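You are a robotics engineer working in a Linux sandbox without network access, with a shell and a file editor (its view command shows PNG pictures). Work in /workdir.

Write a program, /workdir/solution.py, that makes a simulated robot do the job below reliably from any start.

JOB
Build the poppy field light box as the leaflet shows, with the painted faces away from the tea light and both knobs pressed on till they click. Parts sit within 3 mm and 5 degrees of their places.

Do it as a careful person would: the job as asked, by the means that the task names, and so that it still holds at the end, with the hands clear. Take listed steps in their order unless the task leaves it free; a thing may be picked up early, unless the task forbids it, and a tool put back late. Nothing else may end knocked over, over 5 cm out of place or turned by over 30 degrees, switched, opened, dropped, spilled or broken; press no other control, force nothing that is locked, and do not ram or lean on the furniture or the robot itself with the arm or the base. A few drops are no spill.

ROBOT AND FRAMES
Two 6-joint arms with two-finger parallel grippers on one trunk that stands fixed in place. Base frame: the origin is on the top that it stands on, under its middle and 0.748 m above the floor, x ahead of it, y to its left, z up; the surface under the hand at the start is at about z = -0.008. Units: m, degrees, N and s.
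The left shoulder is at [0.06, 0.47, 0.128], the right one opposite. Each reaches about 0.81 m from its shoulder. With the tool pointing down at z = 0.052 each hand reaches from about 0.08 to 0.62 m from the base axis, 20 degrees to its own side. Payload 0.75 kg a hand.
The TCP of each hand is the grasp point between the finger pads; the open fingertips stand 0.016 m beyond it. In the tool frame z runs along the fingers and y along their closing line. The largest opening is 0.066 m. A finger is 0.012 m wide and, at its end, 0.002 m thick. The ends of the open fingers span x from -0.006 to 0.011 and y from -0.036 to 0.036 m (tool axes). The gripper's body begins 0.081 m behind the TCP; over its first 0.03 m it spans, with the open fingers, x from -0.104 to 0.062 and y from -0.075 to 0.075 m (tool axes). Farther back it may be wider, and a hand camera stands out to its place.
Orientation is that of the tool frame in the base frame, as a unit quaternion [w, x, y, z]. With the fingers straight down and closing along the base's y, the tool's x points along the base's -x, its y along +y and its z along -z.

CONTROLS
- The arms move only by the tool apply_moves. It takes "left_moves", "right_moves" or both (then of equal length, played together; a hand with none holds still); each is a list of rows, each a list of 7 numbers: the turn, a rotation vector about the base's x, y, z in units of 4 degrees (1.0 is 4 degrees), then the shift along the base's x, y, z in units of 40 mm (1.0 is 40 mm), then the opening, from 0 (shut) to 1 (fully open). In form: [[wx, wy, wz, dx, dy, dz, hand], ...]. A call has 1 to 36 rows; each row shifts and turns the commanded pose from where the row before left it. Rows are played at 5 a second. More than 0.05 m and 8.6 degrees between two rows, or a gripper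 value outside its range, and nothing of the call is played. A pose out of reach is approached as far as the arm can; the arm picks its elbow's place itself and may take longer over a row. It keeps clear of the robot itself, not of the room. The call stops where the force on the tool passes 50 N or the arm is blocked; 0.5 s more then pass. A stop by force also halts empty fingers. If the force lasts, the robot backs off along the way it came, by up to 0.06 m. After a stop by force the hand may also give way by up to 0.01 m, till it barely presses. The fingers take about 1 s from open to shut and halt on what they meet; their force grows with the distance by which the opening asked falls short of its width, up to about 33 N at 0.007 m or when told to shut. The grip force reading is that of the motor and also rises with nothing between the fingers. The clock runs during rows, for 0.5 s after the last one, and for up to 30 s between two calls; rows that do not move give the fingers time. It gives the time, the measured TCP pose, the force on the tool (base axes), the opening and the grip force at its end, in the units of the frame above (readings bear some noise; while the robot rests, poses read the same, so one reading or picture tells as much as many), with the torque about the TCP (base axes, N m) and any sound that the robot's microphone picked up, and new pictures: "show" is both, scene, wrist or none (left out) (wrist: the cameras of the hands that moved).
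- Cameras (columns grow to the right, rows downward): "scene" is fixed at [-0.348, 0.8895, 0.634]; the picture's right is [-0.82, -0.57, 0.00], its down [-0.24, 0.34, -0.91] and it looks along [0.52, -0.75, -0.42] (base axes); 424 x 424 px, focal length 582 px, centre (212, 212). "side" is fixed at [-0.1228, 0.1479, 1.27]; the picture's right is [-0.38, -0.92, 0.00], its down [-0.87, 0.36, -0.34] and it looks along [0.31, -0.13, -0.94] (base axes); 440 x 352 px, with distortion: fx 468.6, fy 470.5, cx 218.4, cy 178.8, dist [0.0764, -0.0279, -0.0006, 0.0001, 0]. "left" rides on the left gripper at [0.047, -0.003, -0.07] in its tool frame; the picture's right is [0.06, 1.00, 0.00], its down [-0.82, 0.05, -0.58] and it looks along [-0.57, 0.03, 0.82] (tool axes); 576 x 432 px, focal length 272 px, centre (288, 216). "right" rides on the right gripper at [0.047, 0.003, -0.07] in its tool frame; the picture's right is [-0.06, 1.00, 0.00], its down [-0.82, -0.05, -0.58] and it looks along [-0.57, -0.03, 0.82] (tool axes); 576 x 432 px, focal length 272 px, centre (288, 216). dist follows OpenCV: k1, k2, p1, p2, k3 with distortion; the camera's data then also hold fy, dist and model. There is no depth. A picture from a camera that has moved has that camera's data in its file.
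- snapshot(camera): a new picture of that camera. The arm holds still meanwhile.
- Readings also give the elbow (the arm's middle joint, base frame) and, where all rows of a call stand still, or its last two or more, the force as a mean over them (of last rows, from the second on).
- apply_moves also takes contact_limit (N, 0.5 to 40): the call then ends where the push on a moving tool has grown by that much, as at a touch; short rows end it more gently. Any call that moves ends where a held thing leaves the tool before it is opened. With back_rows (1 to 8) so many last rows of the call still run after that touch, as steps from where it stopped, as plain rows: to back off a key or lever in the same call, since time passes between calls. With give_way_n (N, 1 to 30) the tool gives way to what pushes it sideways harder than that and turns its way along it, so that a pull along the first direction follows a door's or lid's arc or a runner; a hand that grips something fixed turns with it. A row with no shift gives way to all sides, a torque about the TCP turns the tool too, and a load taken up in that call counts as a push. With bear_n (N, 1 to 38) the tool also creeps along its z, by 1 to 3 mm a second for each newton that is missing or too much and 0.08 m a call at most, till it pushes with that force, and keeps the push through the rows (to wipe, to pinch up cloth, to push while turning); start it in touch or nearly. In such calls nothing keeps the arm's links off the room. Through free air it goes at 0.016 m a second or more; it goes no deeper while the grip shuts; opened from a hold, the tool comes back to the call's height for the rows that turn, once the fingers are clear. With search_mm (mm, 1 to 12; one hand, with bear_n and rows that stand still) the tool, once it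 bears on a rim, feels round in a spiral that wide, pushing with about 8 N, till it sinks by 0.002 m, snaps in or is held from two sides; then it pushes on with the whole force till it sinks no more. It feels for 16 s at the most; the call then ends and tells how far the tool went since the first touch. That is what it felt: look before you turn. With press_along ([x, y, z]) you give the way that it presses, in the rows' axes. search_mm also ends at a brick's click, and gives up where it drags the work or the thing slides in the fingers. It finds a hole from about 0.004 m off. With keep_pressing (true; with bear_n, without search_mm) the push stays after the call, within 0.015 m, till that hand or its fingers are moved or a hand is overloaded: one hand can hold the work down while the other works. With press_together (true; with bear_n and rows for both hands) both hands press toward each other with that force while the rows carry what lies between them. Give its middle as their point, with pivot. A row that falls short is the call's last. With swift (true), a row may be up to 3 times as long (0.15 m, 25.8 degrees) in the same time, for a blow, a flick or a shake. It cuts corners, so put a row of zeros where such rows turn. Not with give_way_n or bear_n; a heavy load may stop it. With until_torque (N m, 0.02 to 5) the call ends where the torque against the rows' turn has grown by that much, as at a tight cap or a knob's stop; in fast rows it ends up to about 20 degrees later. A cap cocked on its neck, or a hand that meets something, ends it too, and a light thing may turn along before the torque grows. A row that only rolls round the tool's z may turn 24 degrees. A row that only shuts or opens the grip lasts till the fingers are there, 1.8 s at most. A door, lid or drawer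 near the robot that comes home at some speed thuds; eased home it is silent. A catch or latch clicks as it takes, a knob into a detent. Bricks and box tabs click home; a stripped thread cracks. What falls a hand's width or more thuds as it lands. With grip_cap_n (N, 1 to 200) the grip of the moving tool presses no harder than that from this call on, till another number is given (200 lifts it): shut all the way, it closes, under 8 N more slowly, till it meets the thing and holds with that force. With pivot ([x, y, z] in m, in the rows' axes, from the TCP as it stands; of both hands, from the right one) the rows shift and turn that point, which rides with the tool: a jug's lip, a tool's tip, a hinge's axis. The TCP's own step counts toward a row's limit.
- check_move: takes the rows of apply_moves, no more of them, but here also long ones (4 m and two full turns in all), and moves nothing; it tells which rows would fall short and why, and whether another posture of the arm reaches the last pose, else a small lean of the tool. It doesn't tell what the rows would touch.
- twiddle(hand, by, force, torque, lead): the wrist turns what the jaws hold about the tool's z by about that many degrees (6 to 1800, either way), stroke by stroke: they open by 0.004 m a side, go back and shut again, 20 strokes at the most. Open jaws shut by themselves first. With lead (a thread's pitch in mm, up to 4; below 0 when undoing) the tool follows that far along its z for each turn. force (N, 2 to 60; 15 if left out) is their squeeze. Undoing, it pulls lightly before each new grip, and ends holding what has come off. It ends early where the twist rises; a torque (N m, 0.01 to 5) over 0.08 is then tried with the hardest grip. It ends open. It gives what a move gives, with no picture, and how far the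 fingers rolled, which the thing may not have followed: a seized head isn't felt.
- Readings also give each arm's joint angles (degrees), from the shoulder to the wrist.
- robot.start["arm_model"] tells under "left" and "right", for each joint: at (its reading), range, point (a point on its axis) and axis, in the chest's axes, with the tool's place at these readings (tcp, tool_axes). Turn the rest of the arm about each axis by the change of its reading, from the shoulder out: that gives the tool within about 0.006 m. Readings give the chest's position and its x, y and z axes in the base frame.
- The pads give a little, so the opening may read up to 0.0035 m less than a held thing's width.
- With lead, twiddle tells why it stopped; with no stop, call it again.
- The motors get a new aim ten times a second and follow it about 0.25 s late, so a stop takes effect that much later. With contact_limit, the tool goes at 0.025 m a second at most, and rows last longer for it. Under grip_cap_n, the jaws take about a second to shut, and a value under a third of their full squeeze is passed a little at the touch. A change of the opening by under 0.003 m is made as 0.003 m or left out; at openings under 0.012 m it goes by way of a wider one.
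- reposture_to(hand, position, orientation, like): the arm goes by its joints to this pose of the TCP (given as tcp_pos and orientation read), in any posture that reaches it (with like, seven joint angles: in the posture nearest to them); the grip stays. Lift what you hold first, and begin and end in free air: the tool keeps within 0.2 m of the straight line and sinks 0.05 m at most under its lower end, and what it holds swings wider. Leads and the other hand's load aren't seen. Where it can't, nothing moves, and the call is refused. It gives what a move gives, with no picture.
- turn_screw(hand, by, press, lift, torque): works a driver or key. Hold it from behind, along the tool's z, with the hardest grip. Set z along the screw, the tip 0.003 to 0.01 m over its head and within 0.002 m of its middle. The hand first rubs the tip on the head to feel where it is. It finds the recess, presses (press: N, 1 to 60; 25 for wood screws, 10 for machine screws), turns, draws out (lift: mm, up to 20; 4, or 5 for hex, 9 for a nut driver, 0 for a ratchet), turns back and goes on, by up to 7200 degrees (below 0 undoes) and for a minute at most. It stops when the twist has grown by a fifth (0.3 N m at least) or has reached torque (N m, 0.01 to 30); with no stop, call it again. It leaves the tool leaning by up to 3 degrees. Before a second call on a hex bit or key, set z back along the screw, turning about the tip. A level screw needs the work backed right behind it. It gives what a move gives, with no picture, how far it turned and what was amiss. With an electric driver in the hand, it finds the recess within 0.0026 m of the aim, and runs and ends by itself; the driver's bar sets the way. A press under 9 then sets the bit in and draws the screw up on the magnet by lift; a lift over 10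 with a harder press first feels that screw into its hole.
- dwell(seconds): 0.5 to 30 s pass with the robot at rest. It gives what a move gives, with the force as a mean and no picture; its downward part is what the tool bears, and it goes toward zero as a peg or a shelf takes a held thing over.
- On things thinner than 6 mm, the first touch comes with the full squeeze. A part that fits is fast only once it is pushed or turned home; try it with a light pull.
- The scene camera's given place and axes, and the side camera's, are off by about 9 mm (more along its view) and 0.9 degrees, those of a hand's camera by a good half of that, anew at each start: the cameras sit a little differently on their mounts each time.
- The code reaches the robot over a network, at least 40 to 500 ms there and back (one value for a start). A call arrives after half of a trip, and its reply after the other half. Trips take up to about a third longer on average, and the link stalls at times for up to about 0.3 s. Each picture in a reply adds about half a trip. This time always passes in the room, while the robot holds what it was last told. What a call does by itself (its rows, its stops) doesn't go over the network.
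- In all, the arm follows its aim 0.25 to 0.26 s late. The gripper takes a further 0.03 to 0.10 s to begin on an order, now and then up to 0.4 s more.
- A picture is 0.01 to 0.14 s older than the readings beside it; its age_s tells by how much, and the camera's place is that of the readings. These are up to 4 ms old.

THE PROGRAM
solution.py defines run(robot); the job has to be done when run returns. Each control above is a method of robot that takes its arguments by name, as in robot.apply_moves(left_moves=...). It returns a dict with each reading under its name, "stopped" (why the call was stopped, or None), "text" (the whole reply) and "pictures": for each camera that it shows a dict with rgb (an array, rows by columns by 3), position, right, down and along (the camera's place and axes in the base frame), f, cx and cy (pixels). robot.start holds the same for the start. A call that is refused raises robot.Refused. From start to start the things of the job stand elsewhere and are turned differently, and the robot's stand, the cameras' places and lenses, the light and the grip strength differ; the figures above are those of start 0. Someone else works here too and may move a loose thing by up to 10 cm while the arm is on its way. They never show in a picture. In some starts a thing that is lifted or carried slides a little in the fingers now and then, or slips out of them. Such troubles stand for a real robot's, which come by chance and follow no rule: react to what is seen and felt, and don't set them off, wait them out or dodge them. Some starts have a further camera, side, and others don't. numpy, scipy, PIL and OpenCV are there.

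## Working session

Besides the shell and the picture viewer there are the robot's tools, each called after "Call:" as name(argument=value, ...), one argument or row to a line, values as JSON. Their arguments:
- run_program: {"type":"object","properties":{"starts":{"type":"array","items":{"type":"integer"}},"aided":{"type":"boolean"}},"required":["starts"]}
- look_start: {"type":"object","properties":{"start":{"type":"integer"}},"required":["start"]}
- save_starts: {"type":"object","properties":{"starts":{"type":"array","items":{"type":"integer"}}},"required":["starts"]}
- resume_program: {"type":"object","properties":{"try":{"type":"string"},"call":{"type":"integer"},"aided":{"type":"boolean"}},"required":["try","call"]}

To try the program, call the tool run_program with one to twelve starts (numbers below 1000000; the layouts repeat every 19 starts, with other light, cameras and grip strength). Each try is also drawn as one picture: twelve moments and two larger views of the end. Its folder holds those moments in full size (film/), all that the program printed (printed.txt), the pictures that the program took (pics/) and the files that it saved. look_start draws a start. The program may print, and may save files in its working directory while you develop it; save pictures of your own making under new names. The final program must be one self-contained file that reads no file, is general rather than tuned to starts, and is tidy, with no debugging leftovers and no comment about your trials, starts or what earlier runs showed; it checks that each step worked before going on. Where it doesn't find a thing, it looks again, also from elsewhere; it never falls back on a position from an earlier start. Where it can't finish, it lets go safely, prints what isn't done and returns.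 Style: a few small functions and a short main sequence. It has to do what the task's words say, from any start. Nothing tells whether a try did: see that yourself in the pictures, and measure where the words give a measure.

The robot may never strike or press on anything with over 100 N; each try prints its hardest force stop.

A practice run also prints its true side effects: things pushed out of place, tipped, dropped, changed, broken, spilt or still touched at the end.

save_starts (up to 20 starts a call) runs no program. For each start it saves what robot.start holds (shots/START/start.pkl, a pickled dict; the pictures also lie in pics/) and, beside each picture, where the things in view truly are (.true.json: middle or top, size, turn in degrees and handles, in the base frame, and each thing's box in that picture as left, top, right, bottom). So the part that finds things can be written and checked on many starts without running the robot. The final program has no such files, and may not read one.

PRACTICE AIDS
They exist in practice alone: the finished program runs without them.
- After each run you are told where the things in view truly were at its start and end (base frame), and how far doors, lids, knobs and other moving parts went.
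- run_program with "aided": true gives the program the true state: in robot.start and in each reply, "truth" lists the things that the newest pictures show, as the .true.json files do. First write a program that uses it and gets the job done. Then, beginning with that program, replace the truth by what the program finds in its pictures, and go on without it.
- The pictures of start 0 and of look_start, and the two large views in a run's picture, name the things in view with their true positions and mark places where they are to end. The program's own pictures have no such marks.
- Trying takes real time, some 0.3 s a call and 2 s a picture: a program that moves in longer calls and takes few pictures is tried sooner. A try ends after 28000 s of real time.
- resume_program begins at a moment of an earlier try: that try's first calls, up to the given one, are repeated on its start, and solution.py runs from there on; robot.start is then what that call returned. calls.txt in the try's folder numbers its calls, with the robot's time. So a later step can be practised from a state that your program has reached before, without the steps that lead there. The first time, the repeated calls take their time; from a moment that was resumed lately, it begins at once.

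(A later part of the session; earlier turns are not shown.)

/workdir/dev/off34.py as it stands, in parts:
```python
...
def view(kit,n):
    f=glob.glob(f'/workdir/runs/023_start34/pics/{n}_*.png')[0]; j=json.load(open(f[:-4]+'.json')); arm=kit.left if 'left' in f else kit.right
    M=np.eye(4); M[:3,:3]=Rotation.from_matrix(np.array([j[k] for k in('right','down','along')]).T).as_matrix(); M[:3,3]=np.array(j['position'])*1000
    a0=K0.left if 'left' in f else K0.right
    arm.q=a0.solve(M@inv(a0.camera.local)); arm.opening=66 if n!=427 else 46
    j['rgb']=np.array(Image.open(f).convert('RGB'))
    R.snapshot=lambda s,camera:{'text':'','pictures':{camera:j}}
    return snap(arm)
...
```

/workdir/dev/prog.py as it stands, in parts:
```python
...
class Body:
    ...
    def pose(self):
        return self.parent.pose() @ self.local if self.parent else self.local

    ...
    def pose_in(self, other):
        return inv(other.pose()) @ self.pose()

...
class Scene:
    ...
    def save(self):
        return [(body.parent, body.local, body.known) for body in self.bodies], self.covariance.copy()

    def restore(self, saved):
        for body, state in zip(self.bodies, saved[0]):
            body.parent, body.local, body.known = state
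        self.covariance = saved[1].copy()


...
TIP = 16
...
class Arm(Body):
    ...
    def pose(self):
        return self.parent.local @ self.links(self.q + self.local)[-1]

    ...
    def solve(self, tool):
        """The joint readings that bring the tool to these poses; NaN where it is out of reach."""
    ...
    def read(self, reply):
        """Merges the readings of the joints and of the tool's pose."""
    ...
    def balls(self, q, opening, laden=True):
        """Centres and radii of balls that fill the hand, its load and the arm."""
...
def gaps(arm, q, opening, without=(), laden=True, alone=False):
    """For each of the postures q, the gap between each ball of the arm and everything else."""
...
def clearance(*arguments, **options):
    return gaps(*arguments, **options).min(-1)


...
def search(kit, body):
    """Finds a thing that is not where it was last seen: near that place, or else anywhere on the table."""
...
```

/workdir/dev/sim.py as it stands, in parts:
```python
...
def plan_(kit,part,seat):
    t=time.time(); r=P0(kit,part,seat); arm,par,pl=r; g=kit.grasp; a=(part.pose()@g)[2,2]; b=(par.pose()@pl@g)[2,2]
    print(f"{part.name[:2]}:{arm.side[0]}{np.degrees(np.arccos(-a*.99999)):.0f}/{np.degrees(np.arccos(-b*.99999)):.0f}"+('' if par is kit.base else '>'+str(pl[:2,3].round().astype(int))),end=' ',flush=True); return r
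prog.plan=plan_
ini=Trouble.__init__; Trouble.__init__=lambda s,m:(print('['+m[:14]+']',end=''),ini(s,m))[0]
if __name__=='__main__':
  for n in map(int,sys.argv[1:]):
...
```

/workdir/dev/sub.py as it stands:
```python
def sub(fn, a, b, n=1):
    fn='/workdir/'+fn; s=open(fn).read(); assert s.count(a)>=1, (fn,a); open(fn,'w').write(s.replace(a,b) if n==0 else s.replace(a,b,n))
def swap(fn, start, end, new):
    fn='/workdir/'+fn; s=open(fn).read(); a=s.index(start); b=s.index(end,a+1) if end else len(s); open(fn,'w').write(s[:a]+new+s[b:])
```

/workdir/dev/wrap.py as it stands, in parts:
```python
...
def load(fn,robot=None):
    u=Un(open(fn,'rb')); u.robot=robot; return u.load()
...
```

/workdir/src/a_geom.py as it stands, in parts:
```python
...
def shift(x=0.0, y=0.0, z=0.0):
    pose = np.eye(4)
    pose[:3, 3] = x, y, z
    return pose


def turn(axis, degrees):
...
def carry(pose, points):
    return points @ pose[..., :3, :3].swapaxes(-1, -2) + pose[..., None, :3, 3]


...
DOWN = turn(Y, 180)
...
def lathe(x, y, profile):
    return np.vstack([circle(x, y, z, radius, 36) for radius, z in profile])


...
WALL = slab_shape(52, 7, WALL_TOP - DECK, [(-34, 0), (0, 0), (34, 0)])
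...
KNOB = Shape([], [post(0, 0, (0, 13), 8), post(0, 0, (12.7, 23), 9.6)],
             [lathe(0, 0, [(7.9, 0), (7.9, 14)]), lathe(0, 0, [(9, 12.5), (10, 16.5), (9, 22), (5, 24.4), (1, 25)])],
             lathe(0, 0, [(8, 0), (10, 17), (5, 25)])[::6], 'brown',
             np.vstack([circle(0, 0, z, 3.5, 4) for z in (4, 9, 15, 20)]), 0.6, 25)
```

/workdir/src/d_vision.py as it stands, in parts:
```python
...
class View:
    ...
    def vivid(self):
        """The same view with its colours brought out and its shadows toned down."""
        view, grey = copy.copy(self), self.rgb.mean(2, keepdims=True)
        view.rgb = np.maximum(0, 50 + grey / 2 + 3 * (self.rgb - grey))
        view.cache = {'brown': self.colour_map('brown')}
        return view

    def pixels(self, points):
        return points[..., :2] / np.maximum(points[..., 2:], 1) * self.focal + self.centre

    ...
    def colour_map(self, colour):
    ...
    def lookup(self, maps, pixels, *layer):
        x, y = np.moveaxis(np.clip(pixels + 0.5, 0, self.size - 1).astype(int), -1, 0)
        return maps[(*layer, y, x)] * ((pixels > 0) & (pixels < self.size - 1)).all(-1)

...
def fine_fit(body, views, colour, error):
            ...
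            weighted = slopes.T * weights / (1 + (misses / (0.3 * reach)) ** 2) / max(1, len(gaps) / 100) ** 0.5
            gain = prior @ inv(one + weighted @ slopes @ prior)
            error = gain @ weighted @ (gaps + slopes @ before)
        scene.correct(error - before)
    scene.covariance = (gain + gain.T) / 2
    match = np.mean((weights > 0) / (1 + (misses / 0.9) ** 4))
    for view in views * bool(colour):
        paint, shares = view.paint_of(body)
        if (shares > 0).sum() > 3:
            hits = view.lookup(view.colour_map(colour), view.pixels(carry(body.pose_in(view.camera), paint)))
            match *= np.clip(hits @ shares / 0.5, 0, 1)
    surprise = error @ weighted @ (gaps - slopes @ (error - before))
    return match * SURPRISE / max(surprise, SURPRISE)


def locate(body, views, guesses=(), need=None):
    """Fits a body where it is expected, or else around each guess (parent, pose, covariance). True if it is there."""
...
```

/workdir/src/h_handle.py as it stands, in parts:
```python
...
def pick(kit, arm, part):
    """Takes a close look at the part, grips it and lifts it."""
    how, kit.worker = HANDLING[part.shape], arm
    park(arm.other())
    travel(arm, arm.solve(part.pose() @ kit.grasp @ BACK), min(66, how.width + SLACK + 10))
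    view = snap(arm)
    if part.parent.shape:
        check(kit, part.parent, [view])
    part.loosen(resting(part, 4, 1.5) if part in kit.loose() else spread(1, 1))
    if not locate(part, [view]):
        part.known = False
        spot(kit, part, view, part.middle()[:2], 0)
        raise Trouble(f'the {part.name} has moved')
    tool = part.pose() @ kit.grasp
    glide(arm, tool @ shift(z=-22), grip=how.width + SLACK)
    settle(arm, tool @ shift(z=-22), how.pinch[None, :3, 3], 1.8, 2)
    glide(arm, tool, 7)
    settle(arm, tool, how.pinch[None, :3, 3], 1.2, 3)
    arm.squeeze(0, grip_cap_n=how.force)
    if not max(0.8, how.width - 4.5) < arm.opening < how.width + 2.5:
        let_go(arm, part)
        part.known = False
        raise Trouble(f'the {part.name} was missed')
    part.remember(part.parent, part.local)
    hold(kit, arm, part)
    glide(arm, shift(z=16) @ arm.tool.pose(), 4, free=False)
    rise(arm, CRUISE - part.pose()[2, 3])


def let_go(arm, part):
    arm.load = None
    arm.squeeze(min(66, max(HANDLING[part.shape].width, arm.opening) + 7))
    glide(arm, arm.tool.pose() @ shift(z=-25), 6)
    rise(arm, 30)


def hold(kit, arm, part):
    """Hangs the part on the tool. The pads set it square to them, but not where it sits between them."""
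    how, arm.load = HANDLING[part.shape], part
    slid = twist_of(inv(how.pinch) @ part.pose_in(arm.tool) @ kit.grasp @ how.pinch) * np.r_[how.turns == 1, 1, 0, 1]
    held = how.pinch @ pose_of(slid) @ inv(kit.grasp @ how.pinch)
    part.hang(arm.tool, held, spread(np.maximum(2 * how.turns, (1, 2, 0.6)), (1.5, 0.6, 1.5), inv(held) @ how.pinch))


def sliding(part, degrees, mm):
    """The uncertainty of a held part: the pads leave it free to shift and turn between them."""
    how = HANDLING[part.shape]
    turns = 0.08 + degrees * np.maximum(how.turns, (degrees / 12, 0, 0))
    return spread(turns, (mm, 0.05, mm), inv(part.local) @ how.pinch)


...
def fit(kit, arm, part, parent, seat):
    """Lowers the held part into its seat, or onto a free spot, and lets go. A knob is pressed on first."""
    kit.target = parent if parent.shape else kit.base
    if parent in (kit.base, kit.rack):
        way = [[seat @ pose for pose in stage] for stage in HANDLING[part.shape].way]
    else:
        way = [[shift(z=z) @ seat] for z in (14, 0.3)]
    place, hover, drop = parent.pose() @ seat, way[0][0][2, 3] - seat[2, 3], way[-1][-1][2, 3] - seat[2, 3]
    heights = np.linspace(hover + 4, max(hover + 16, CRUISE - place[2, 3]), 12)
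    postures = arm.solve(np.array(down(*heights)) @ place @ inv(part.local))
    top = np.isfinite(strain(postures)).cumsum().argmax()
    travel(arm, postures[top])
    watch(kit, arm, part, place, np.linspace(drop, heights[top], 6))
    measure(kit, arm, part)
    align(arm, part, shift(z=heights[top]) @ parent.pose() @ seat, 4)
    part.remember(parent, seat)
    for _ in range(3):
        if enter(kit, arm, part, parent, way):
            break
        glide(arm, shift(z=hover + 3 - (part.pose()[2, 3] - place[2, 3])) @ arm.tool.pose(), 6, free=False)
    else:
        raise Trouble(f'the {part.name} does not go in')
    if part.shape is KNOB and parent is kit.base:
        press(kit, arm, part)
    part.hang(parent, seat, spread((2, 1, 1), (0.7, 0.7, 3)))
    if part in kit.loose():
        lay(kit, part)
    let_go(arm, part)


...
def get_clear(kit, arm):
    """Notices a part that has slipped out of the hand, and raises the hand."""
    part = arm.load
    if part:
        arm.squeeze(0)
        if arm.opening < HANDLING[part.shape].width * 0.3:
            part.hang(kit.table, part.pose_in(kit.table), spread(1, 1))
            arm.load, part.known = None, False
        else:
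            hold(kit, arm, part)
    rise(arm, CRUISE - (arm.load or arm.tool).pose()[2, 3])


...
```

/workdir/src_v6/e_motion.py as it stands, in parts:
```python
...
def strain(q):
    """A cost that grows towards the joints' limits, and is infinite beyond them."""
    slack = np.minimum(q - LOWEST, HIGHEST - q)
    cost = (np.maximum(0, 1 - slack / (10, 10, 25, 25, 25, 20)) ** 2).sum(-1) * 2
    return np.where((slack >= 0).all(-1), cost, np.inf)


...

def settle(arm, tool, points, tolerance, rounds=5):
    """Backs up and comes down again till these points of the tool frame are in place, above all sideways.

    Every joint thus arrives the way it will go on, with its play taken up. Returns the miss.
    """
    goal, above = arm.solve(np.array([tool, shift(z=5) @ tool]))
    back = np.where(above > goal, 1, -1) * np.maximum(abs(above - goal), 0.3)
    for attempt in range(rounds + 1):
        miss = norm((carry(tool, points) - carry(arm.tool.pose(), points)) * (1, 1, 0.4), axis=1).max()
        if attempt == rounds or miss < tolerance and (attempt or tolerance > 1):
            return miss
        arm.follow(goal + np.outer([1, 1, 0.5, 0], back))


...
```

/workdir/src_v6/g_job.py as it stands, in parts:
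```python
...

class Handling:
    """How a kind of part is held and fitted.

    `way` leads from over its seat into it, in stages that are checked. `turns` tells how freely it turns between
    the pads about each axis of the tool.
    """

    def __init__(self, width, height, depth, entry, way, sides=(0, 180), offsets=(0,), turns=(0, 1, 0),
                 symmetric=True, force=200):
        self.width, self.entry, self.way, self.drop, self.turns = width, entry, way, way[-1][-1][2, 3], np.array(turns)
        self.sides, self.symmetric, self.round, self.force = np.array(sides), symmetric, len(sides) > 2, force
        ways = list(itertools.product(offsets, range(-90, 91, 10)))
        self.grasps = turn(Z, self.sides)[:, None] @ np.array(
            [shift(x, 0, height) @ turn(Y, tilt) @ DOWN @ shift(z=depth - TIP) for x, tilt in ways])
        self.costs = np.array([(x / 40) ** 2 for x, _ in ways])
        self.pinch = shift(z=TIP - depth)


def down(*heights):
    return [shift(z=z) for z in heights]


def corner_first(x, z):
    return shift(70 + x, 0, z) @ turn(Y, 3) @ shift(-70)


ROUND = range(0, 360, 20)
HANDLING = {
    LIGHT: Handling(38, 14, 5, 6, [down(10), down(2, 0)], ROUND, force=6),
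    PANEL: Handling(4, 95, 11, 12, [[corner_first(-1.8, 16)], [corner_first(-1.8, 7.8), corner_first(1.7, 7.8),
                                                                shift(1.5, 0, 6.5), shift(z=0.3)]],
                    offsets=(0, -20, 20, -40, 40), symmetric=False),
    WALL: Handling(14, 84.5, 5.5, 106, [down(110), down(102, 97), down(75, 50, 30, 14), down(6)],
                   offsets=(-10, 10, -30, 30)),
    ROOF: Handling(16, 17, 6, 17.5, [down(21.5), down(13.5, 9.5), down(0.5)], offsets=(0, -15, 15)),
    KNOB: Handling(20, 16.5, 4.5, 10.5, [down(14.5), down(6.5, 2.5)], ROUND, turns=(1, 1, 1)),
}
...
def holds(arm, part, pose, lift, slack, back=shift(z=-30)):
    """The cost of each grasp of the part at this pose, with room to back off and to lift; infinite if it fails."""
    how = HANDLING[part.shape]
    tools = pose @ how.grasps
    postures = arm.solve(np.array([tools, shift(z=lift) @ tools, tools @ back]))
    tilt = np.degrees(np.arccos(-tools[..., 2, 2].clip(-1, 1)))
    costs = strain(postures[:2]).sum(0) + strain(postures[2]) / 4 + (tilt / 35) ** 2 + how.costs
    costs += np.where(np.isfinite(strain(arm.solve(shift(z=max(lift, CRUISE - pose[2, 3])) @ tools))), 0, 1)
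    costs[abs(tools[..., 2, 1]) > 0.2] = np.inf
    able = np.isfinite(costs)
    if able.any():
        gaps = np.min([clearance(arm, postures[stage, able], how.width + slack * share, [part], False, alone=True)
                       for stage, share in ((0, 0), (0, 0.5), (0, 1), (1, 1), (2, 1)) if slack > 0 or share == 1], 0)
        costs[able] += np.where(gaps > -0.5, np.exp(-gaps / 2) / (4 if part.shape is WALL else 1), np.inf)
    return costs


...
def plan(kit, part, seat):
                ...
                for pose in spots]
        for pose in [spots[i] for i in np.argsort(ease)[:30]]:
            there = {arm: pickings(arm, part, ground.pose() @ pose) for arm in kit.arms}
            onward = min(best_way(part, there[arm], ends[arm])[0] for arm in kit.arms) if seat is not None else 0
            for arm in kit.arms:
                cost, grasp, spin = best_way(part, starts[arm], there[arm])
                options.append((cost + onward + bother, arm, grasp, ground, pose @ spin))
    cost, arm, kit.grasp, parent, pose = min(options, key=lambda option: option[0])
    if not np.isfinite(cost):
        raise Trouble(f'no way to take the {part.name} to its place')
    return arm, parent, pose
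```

View /workdir/dev/m.png

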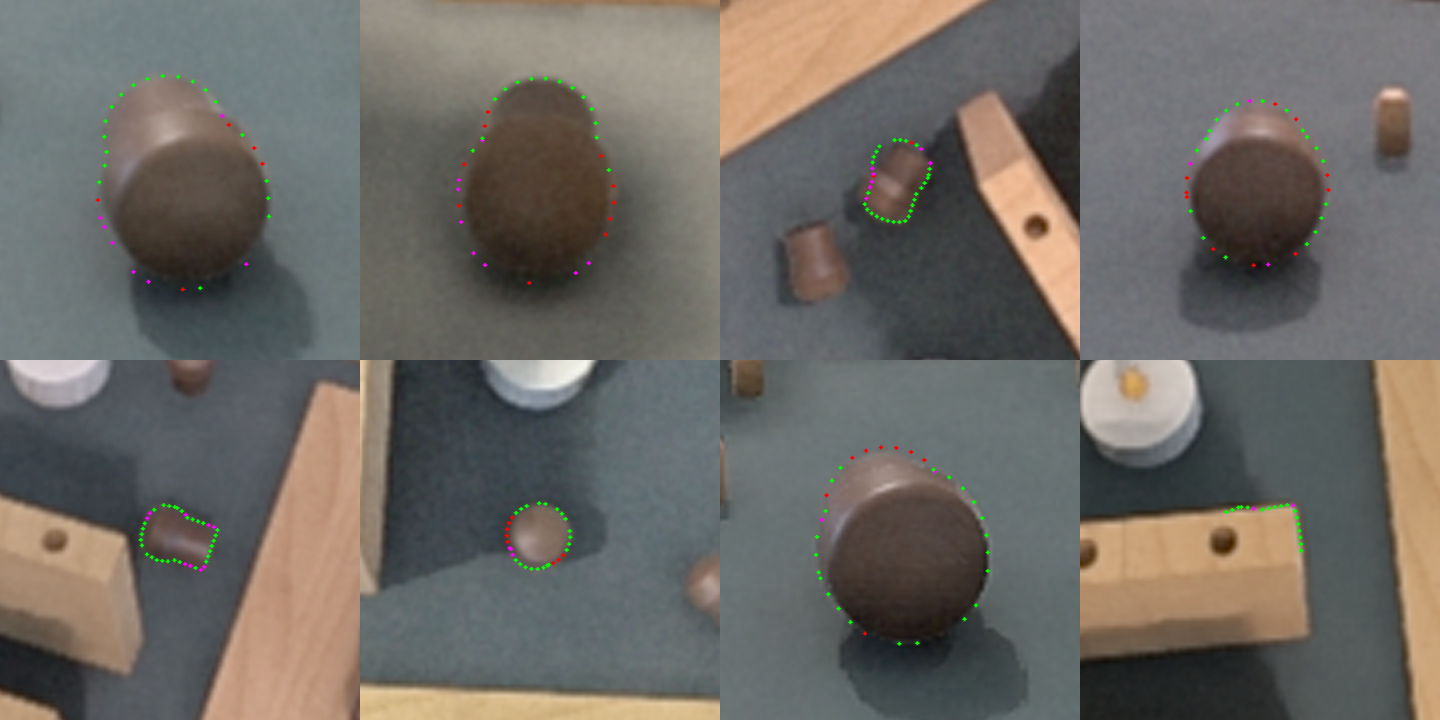

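```bash
cd /workdir/dev; python - <<'EOF'
from sub import *
sub('src/d_vision.py',"""        if (shares > 0).sum() > 3:
            hits = view.lookup(view.colour_map(colour), view.pixels(carry(body.pose_in(view.camera), paint)))
            match *= np.clip(hits @ shares / 0.5, 0, 1)
""","""        hits = view.lookup(view.colour_map(colour), view.pixels(carry(body.pose_in(view.camera), paint)))
        match *= np.clip(hits @ shares / 0.5, 0, 1) if (shares > 0).sum() > 3 else 0.8
""")
EOF
bash build.sh; cat > kn4.py <<'EOF'
from wrap import *
import glob,re
E=[]
for d in sorted(sum([glob.glob(f'/workdir/runs/{r}_*') for r in ('021','022')],[])):
    L=open(d+'/dev.txt').read().split('\n'); late=False
    for l in L:
        late|=l.startswith('STEP 9')
        if late and re.match(r'\s+ev\d+',l) and ' knob' in l and ' G' not in l and ' ok ' in l and ('on parts' in l or 'on table' in l):
            b,v,*_=load(f"{d}/ev{int(re.search(r'ev(\d+)',l).group(1)):03d}.pkl"); w=v[0].vivid(); v[0].vivid=lambda w=w:w; E.append((b,v,b.scene.save()))
def ev(p):
    KNOB.rounds=[lathe(0,0,[(p[0]-p[7],0),(p[0],p[7]+.01),(p[0],14)]),lathe(0,0,[(p[1],12.5),(p[2],p[6]),(p[3],22),(5,p[4]),(1,p[5])])]
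    m=[]
    for b,v,s in E:
        b.scene.restore(s); locate(b,v); m.append(b.match)
        if len(m)%1==0: v[0].vivid().cache={'brown':v[0].cache['brown']}
    return np.array(m)
p=np.array([7.9,9,10,9,24.4,25,16.5,0]); m=ev(p); print(len(E),m.mean(),np.sort(m)[:4])
for i,d in ((2,-.3),(1,-.5),(0,-.2),(3,-.3),(3,.3),(4,-.4),(7,.7),(6,1),(1,-.5),(2,-.2)):
    q=p.copy(); q[i]+=d; n=ev(q); print(q,'%.3f'%n.mean(),np.sort(n)[:4].round(2),flush=True)
    if n.mean()>m.mean(): p,m=q,n
EOF
OMP_NUM_THREADS=1 python kn4.py
```

```text
38 0.8730618550727725 [0.62 0.67 0.69 0.74]
[ 7.9  9.   9.7  9.  24.4 25.  16.5  0. ] 0.884 [0.68 0.69 0.7  0.7 ]
[ 7.9  8.5  9.7  9.  24.4 25.  16.5  0. ] 0.869 [0.63 0.7  0.7  0.72]
[ 7.7  9.   9.7  9.  24.4 25.  16.5  0. ] 0.893 [0.72 0.73 0.73 0.77]
[ 7.7  9.   9.7  8.7 24.4 25.  16.5  0. ] 0.891 [0.74 0.75 0.77 0.78]
[ 7.7  9.   9.7  9.3 24.4 25.  16.5  0. ] 0.854 [0.66 0.68 0.72 0.75]
[ 7.7  9.   9.7  9.  24.  25.  16.5  0. ] 0.889 [0.72 0.72 0.76 0.76]
[ 7.7  9.   9.7  9.  24.4 25.  16.5  0.7] 0.897 [0.73 0.77 0.81 0.81]
[ 7.7  9.   9.7  9.  24.4 25.  17.5  0.7] 0.892 [0.76 0.76 0.77 0.77]
[ 7.7  8.5  9.7  9.  24.4 25.  16.5  0.7] 0.912 [0.79 0.81 0.82 0.82]
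[ 7.7  8.5  9.5  9.  24.4 25.  16.5  0.7] 0.888 [0.7  0.77 0.77 0.78]
```

```bash
cd /workdir/dev; python - <<'EOF'
from sub import *
sub('src/a_geom.py',"""             [lathe(0, 0, [(7.9, 0), (7.9, 14)]), lathe(0, 0, [(9, 12.5), (10, 16.5), (9, 22), (5, 24.4), (1, 25)])],
""","""             [lathe(0, 0, [(7, 0), (7.7, 0.7), (7.7, 14)]),
              lathe(0, 0, [(8.5, 12.5), (9.75, 16.5), (8.9, 22), (5, 24.4), (1, 25)])],
""")
swap('src/g_job.py','class Handling','def down','''class Handling:
    """How a kind of part is held and fitted.

    The fingertips pass the part's `height` by one of the `depths`, and like to have `room` around them. `way` leads
    from over its seat into it, in stages that are checked. `turns` tells how freely it turns between the pads about
    each axis of the tool.
    """

    def __init__(self, width, height, depths, entry, way, sides=(0, 180), offsets=(0,), turns=(0, 1, 0),
                 symmetric=True, force=200, room=0):
        self.width, self.entry, self.way, self.drop, self.turns = width, entry, way, way[-1][-1][2, 3], np.array(turns)
        self.sides, self.symmetric, self.round, self.force = np.array(sides), symmetric, len(sides) > 2, force
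        ways = list(itertools.product(offsets, depths, range(-90, 91, 10)))
        self.grasps = turn(Z, self.sides)[:, None] @ np.array(
            [shift(x, 0, height) @ turn(Y, tilt) @ DOWN @ shift(z=depth - TIP) for x, depth, tilt in ways])
        self.costs = np.array([(x / 40) ** 2 + (depths[0] - depth) / 3 for x, depth, _ in ways])
        self.pinch, self.room = shift(z=TIP - depths[0]), room


''')
sub('src/g_job.py',"Handling(38, 14, 5, 6,","Handling(38, 14, [5], 6,")
sub('src/g_job.py',"""Handling(4, 95, 11, 12, [[corner_first(-1.8, 16)], [corner_first(-1.8, 7.8), corner_first(1.7, 7.8),
                                                                shift""","""Handling(4, 95, [11], 12, [[corner_first(-1.8, 16)], [corner_first(-1.8, 7.8), corner_first(1.7, 7.8),
                                                                 shift""")
sub('src/g_job.py',"Handling(14, 84.5, 5.5, 106,","Handling(14, 84.5, [5.5], 106,")
sub('src/g_job.py',"offsets=(-10, 10, -30, 30)),","offsets=(-10, 10, -30, 30), room=-2),")
sub('src/g_job.py',"Handling(16, 17, 6, 17.5,","Handling(16, 17, [6], 17.5,")
sub('src/g_job.py',"Handling(20, 16.5, 4.5, 10.5, [down(14.5), down(6.5, 2.5)], ROUND, turns=(1, 1, 1)),","Handling(20, 16.5, [4.5, 3], 10.5, [down(14.5), down(6.5, 2.5)], ROUND, turns=(1, 1, 1), room=3.5),")
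sub('src/g_job.py',"""        gaps = np.min([clearance(""","""        room = np.min([clearance(""")
sub('src/g_job.py',"np.where(gaps > -0.5, np.exp(-gaps / 2) / (4 if part.shape is WALL else 1), np.inf)","np.where(room > -0.5, np.exp((how.room - room) / 1.5), np.inf)")
sub('dev/sim.py',"""+('' if par is kit.base""","""+(f"d{(inv(g)@(0,0,16.5,1))[2]:.1f}g{min(clearance(arm,arm.solve(part.pose()@g),w,[part],False,alone=True) for w in (20,24,28,32,36)):.1f}" if part.shape is KNOB else '')+('' if par is kit.base""")
EOF
bash build.sh; (FROM=9 OMP_NUM_THREADS=1 python sim.py 0 1 2 3 4 5 6 7 8 9 > o1.txt 2>&1 & FROM=9 OMP_NUM_THREADS=1 python sim.py 10 11 12 13 14 15 16 17 18 >o2.txt 2>&1; wait); cat o1.txt o2.txt
```

```text
0: kn:r33/50d11.5g3.0 kn:r0/0d11.5g11.8 3s
1: kn:r33/50d11.5g3.0 kn:r10/10d11.5g11.0 3s
2: kn:r3/3d11.5g3.3>[ 188 -230] [no free way fo]kn:r3/80d11.5g3.2 kn:r10/10d11.5g11.0 13s
3: kn:r0/0d11.5g11.8 kn:r0/0d11.5g11.8 4s
4: kn:r7/7d11.5g1.7>[ 220 -182] kn:l33/50d11.5g3.0 kn:r33/50d11.5g3.0 10s
5: kn:r30/30d11.5g9.7 kn:r0/0d11.5g11.8 3s
6: kn:r0/0d11.5g11.8 kn:r10/10d11.5g11.0 4s
7: kn:r23/60d11.5g3.5 kn:r10/10d11.5g11.0 7s
8: kn:r10/10d11.5g11.0 kn:r0/0d11.5g11.8 3s
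9: kn:r13/70d11.5g4.2 kn:r43/40d11.5g2.7 10s
10: kn:r20/20d11.5g10.3 kn:r13/70d13.0g2.2 9s
11: kn:r33/50d11.5g3.0 kn:r0/0d11.5g11.8 3s
12: kn:r20/20d11.5g10.3 kn:r13/70d11.5g2.6 12s
13: kn:r13/70d13.0g2.2 kn:r7/7d13.0g3.3>[ 328 -170] kn:r23/60d11.5g3.0 16s
14: kn:r33/50d11.5g3.0 kn:r13/70d13.0g2.2 9s
15: kn:r20/20d11.5g10.3 kn:r13/70d13.0g2.2 8s
16: kn:r20/20d11.5g10.3 kn:r0/0d11.5g11.8 3s
17: kn:r10/10d11.5g11.0 kn:r3/80d11.5g4.9 7s
18: kn:r0/0d11.5g11.8 kn:r10/10d11.5g11.0 3s
```

```bash
cd /workdir/dev; python - <<'EOF'
from sub import *
sub('src/g_job.py',"        costs[able] += np.where(room > -0.5, np.exp((how.room - room) / 1.5), np.inf)","""        tight = np.exp(-room / 2) / (4 if part.shape is WALL else 1) + 6 * np.clip(how.room - room, 0, how.room)
        costs[able] += np.where(room > -0.5, tight, np.inf)""")
sub('src/g_job.py',", room=-2),","),")
sub('src/g_job.py',"room=3.5","room=2.7")
EOF
bash build.sh; (FROM=9 OMP_NUM_THREADS=1 python sim.py 0 1 2 3 4 5 6 7 8 9 > o1.txt 2>&1 & FROM=9 OMP_NUM_THREADS=1 python sim.py 10 11 12 13 14 15 16 17 18 >o2.txt 2>&1; wait); cat o1.txt o2.txt
```

```text
0: kn:r33/50d11.5g3.0 kn:r0/0d11.5g11.8 3s
1: kn:r33/50d11.5g3.0 kn:r10/10d11.5g11.0 3s
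2: kn:r3/3d11.5g3.3>[ 188 -230] [no free way fo]kn:r3/80d11.5g3.2 kn:r10/10d11.5g11.0 14s
3: kn:r0/0d11.5g11.8 kn:r0/0d11.5g11.8 4s
4: kn:r7/7d11.5g1.7>[ 220 -182] kn:l33/50d11.5g3.0 kn:r33/50d11.5g3.0 10s
5: kn:r30/30d11.5g9.7 kn:r0/0d11.5g11.8 3s
6: kn:r0/0d11.5g11.8 kn:r10/10d11.5g9.3 4s
7: kn:r23/60d11.5g3.5 kn:r10/10d11.5g11.0 3s
8: kn:r10/10d11.5g11.0 kn:r0/0d11.5g11.8 3s
9: kn:r3/3d11.5g5.0>[ 168 -190] kn:r33/50d11.5g3.0 kn:r43/40d11.5g2.7 8s
10: kn:r20/20d11.5g10.3 kn:r3/3d13.0g3.0>[ 208 -190] kn:r33/50d11.5g3.0 8s
11: kn:r33/50d11.5g3.0 kn:r0/0d11.5g11.8 3s
12: kn:r20/20d11.5g10.3 kn:r7/7d13.0g3.9>[ 188 -170] kn:r33/50d11.5g3.0 8s
13: kn:r3/3d13.0g3.0>[ 172 -198] kn:r33/50d11.5g3.0 kn:r7/7d13.0g3.3>[ 228 -150] kn:r33/50d11.5g3.0 17s
14: kn:r33/50d11.5g3.0 kn:r3/3d13.0g3.0>[ 108 -150] kn:r33/50d11.5g3.0 9s
15: kn:r20/20d11.5g10.3 kn:r3/3d13.0g3.0>[ 420 -102] kn:l43/40d11.5g2.7 8s
16: kn:r20/20d11.5g10.3 kn:r0/0d11.5g11.8 3s
17: kn:r10/10d11.5g11.0 kn:r3/80d11.5g4.9 8s
18: kn:r0/0d11.5g11.8 kn:r10/10d11.5g11.0 4s
```

```bash
cd /workdir/dev; cat > t12.py <<'EOF'
import sim,traceback,sys,os
from sim import *
T0=prog.travel
def tr(arm,goal,grip=None):
    try: T0(arm,goal,grip)
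    except Trouble:
        print([f.name for f in traceback.extract_stack()][-4:],arm.side,arm.q.round(),goal.round())
        for q in arm.q,goal:
            g=gaps(arm,q,grip or arm.opening); print(g.min(),g.argmin(),arm.balls(q,grip or arm.opening)[0][g.argmin()])
        raise
prog.travel=tr
exec(open('sim.py').read().split("if __name__=='__main__':")[1].replace('\n  ','\n'))
EOF
FROM=9 OMP_NUM_THREADS=1 python t12.py 0 1 2
```

```text
0: kn:r33/50d11.5g3.0 kn:r0/0d11.5g11.8 3s
1: kn:r33/50d11.5g3.0 kn:r10/10d11.5g11.0 3s
2: kn:r3/3d11.5g3.3>[ 188 -230] [no free way fo]['install', 'move', 'fit', 'tr'] right [ 34. -14. 118.  -2.  74.  28.] [  57.  -12.  116.    3.   78. -124.]
3.195476943563733 75 [   0.51 -510.8   419.2 ]
-9.432890031254601 75 [  25.23 -523.43  421.15]
kn:r3/80d11.5g3.2 kn:r10/10d11.5g11.0 13s
```

```bash
cd /workdir/dev; python - <<'EOF'
from sub import *
sub('src/h_handle.py',"""    top = np.isfinite(strain(postures)).cumsum().argmax()
""","""    free = clearance(arm, np.nan_to_num(postures), arm.opening, alone=True) > 0
    top = (free & np.isfinite(strain(postures))).cumsum().argmax()
""")
sub('src/h_handle.py',"""        let_go(arm, part)
        part.known = False
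""","""        part.known, part.fumbled = False, True
        let_go(arm, part)
""")
sub('src/h_handle.py',"arm.load, part.known = None, False","arm.load, part.known, part.fumbled = None, False, True")
sub('src/h_handle.py',"    how, arm.load = HANDLING[part.shape], part\n","    how, arm.load, part.fumbled = HANDLING[part.shape], part, False\n")
sub('src/h_handle.py',"settle(arm, tool, how.pinch[None, :3, 3], 1.2, 3)","settle(arm, tool, how.pinch[None, :3, 3], 1.2, 3, (0.9, 0.9, 1.1 if part.shape is KNOB else 0.5))")
sub('src/e_motion.py',"def settle(arm, tool, points, tolerance, rounds=5):","def settle(arm, tool, points, tolerance, rounds=5, weights=(1, 1, 0.4)):")
sub('src/e_motion.py',"* (1, 1, 0.4), axis=1)","* weights, axis=1)")
sub('src/g_job.py',"""    how = HANDLING[part.shape]
    if any(arm.load for arm in kit.arms):
""","""    how, held = HANDLING[part.shape], any(arm.load for arm in kit.arms)
    if held:
""")
sub('src/g_job.py',"""    if not np.isfinite(cost):
""","""    if not np.isfinite(cost):
        part.known = held
""")
EOF
bash build.sh; FROM=9 OMP_NUM_THREADS=1 python t12.py 0 1 2; cat cfg.json; cat brief.py; cp sol_wrap.py ../solution.py
```

```text
0: kn:r33/50d11.5g3.0 kn:r0/0d11.5g11.8 3s
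1: kn:r33/50d11.5g3.0 kn:r10/10d11.5g11.0 3s
2: kn:r3/3d11.5g3.3>[ 188 -230] kn:r33/50d11.5g3.0 kn:r10/10d11.5g11.0 8s
{}
import sys,re,glob
for d in sorted(glob.glob('/workdir/runs/'+sys.argv[1]+'*')):
    o=''; cur=''
    for l in open(d+'/dev.txt'):
        l=l.strip()
        if 'head pan' in l and l.count("'")==2: continue
        if l.startswith('STEP'): p=l.split(); o+=f'| {p[1]}{p[3][:2]}@{p[2][1:]} '; cur=p[3]
        elif l.startswith('PLAN'): m=re.match(r'PLAN c\d+ .* (l|r)(?:eft|ight) tilt (\S+) (\w+).*',l); o+=m[1]+m[2].split('/')[1]+('' if m[3]=='base' else '>'+m[3])+' '
        elif l.startswith('OFFSET'):
            m=re.match(r'.*aside (\S+) above (\S+)',l)
            if max(map(float,m.groups()))>2.3: o+=f'{m[1]}/{m[2]} '
        elif 'BAD' in l: o+=re.sub(r'ev(\d+) .*BAD (\w+).*match (\S+) .*n \[(.*)\].*',r'<\1 \2 \3 n\4> ',l)
        elif l.startswith('NUDGE'): o+='n'+l[6]+('' if 'True' in l else '!')+' '
        elif l.startswith(('TOUCH','LEANS')): o+=l.replace(', ',',')+' '
        elif l.startswith('RETRY'): o+='R '
        elif l.startswith('PRESS'): o+='P'+l[6:9]+' '
        elif l.startswith('MOVED'):
            m=re.match(r'MOVED c(\d+) (.*?) \[(.*?)\] at.*tilt (\d+)',l.replace('None','0')); v=[float(x) for x in m[3].split()]; n=sum(x*x for x in v)**.5; t=int(m[4])
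            pan=any(k in m[2] for k in('blue','purple','yellow w','red','green'))
            if pan and t>1: o+=f'{{LEAN {m[2][:2]}{t}}} '
            elif n>5 and not pan and not(cur and cur in m[2].replace(' kn',' knob')) or t>10 and 'kn' not in m[2]: o+=f'{{c{m[1]} {m[2][:8]} {n:.0f}mm'+(f' t{t}' if t>5 else '')+'} '
        elif l.startswith('TROUBLE'): o+='{'+l[8:60]+'} '
        elif l.startswith('!') and 'heard: snap' not in l: o+='{'+l[:120]+'} '
        elif re.match('RESULT|END|.*Error',l): o+=l[:110]+' '
    print('==',d.split('start')[1],o[:int(sys.argv[2]) if len(sys.argv)>2 else 1500])
```

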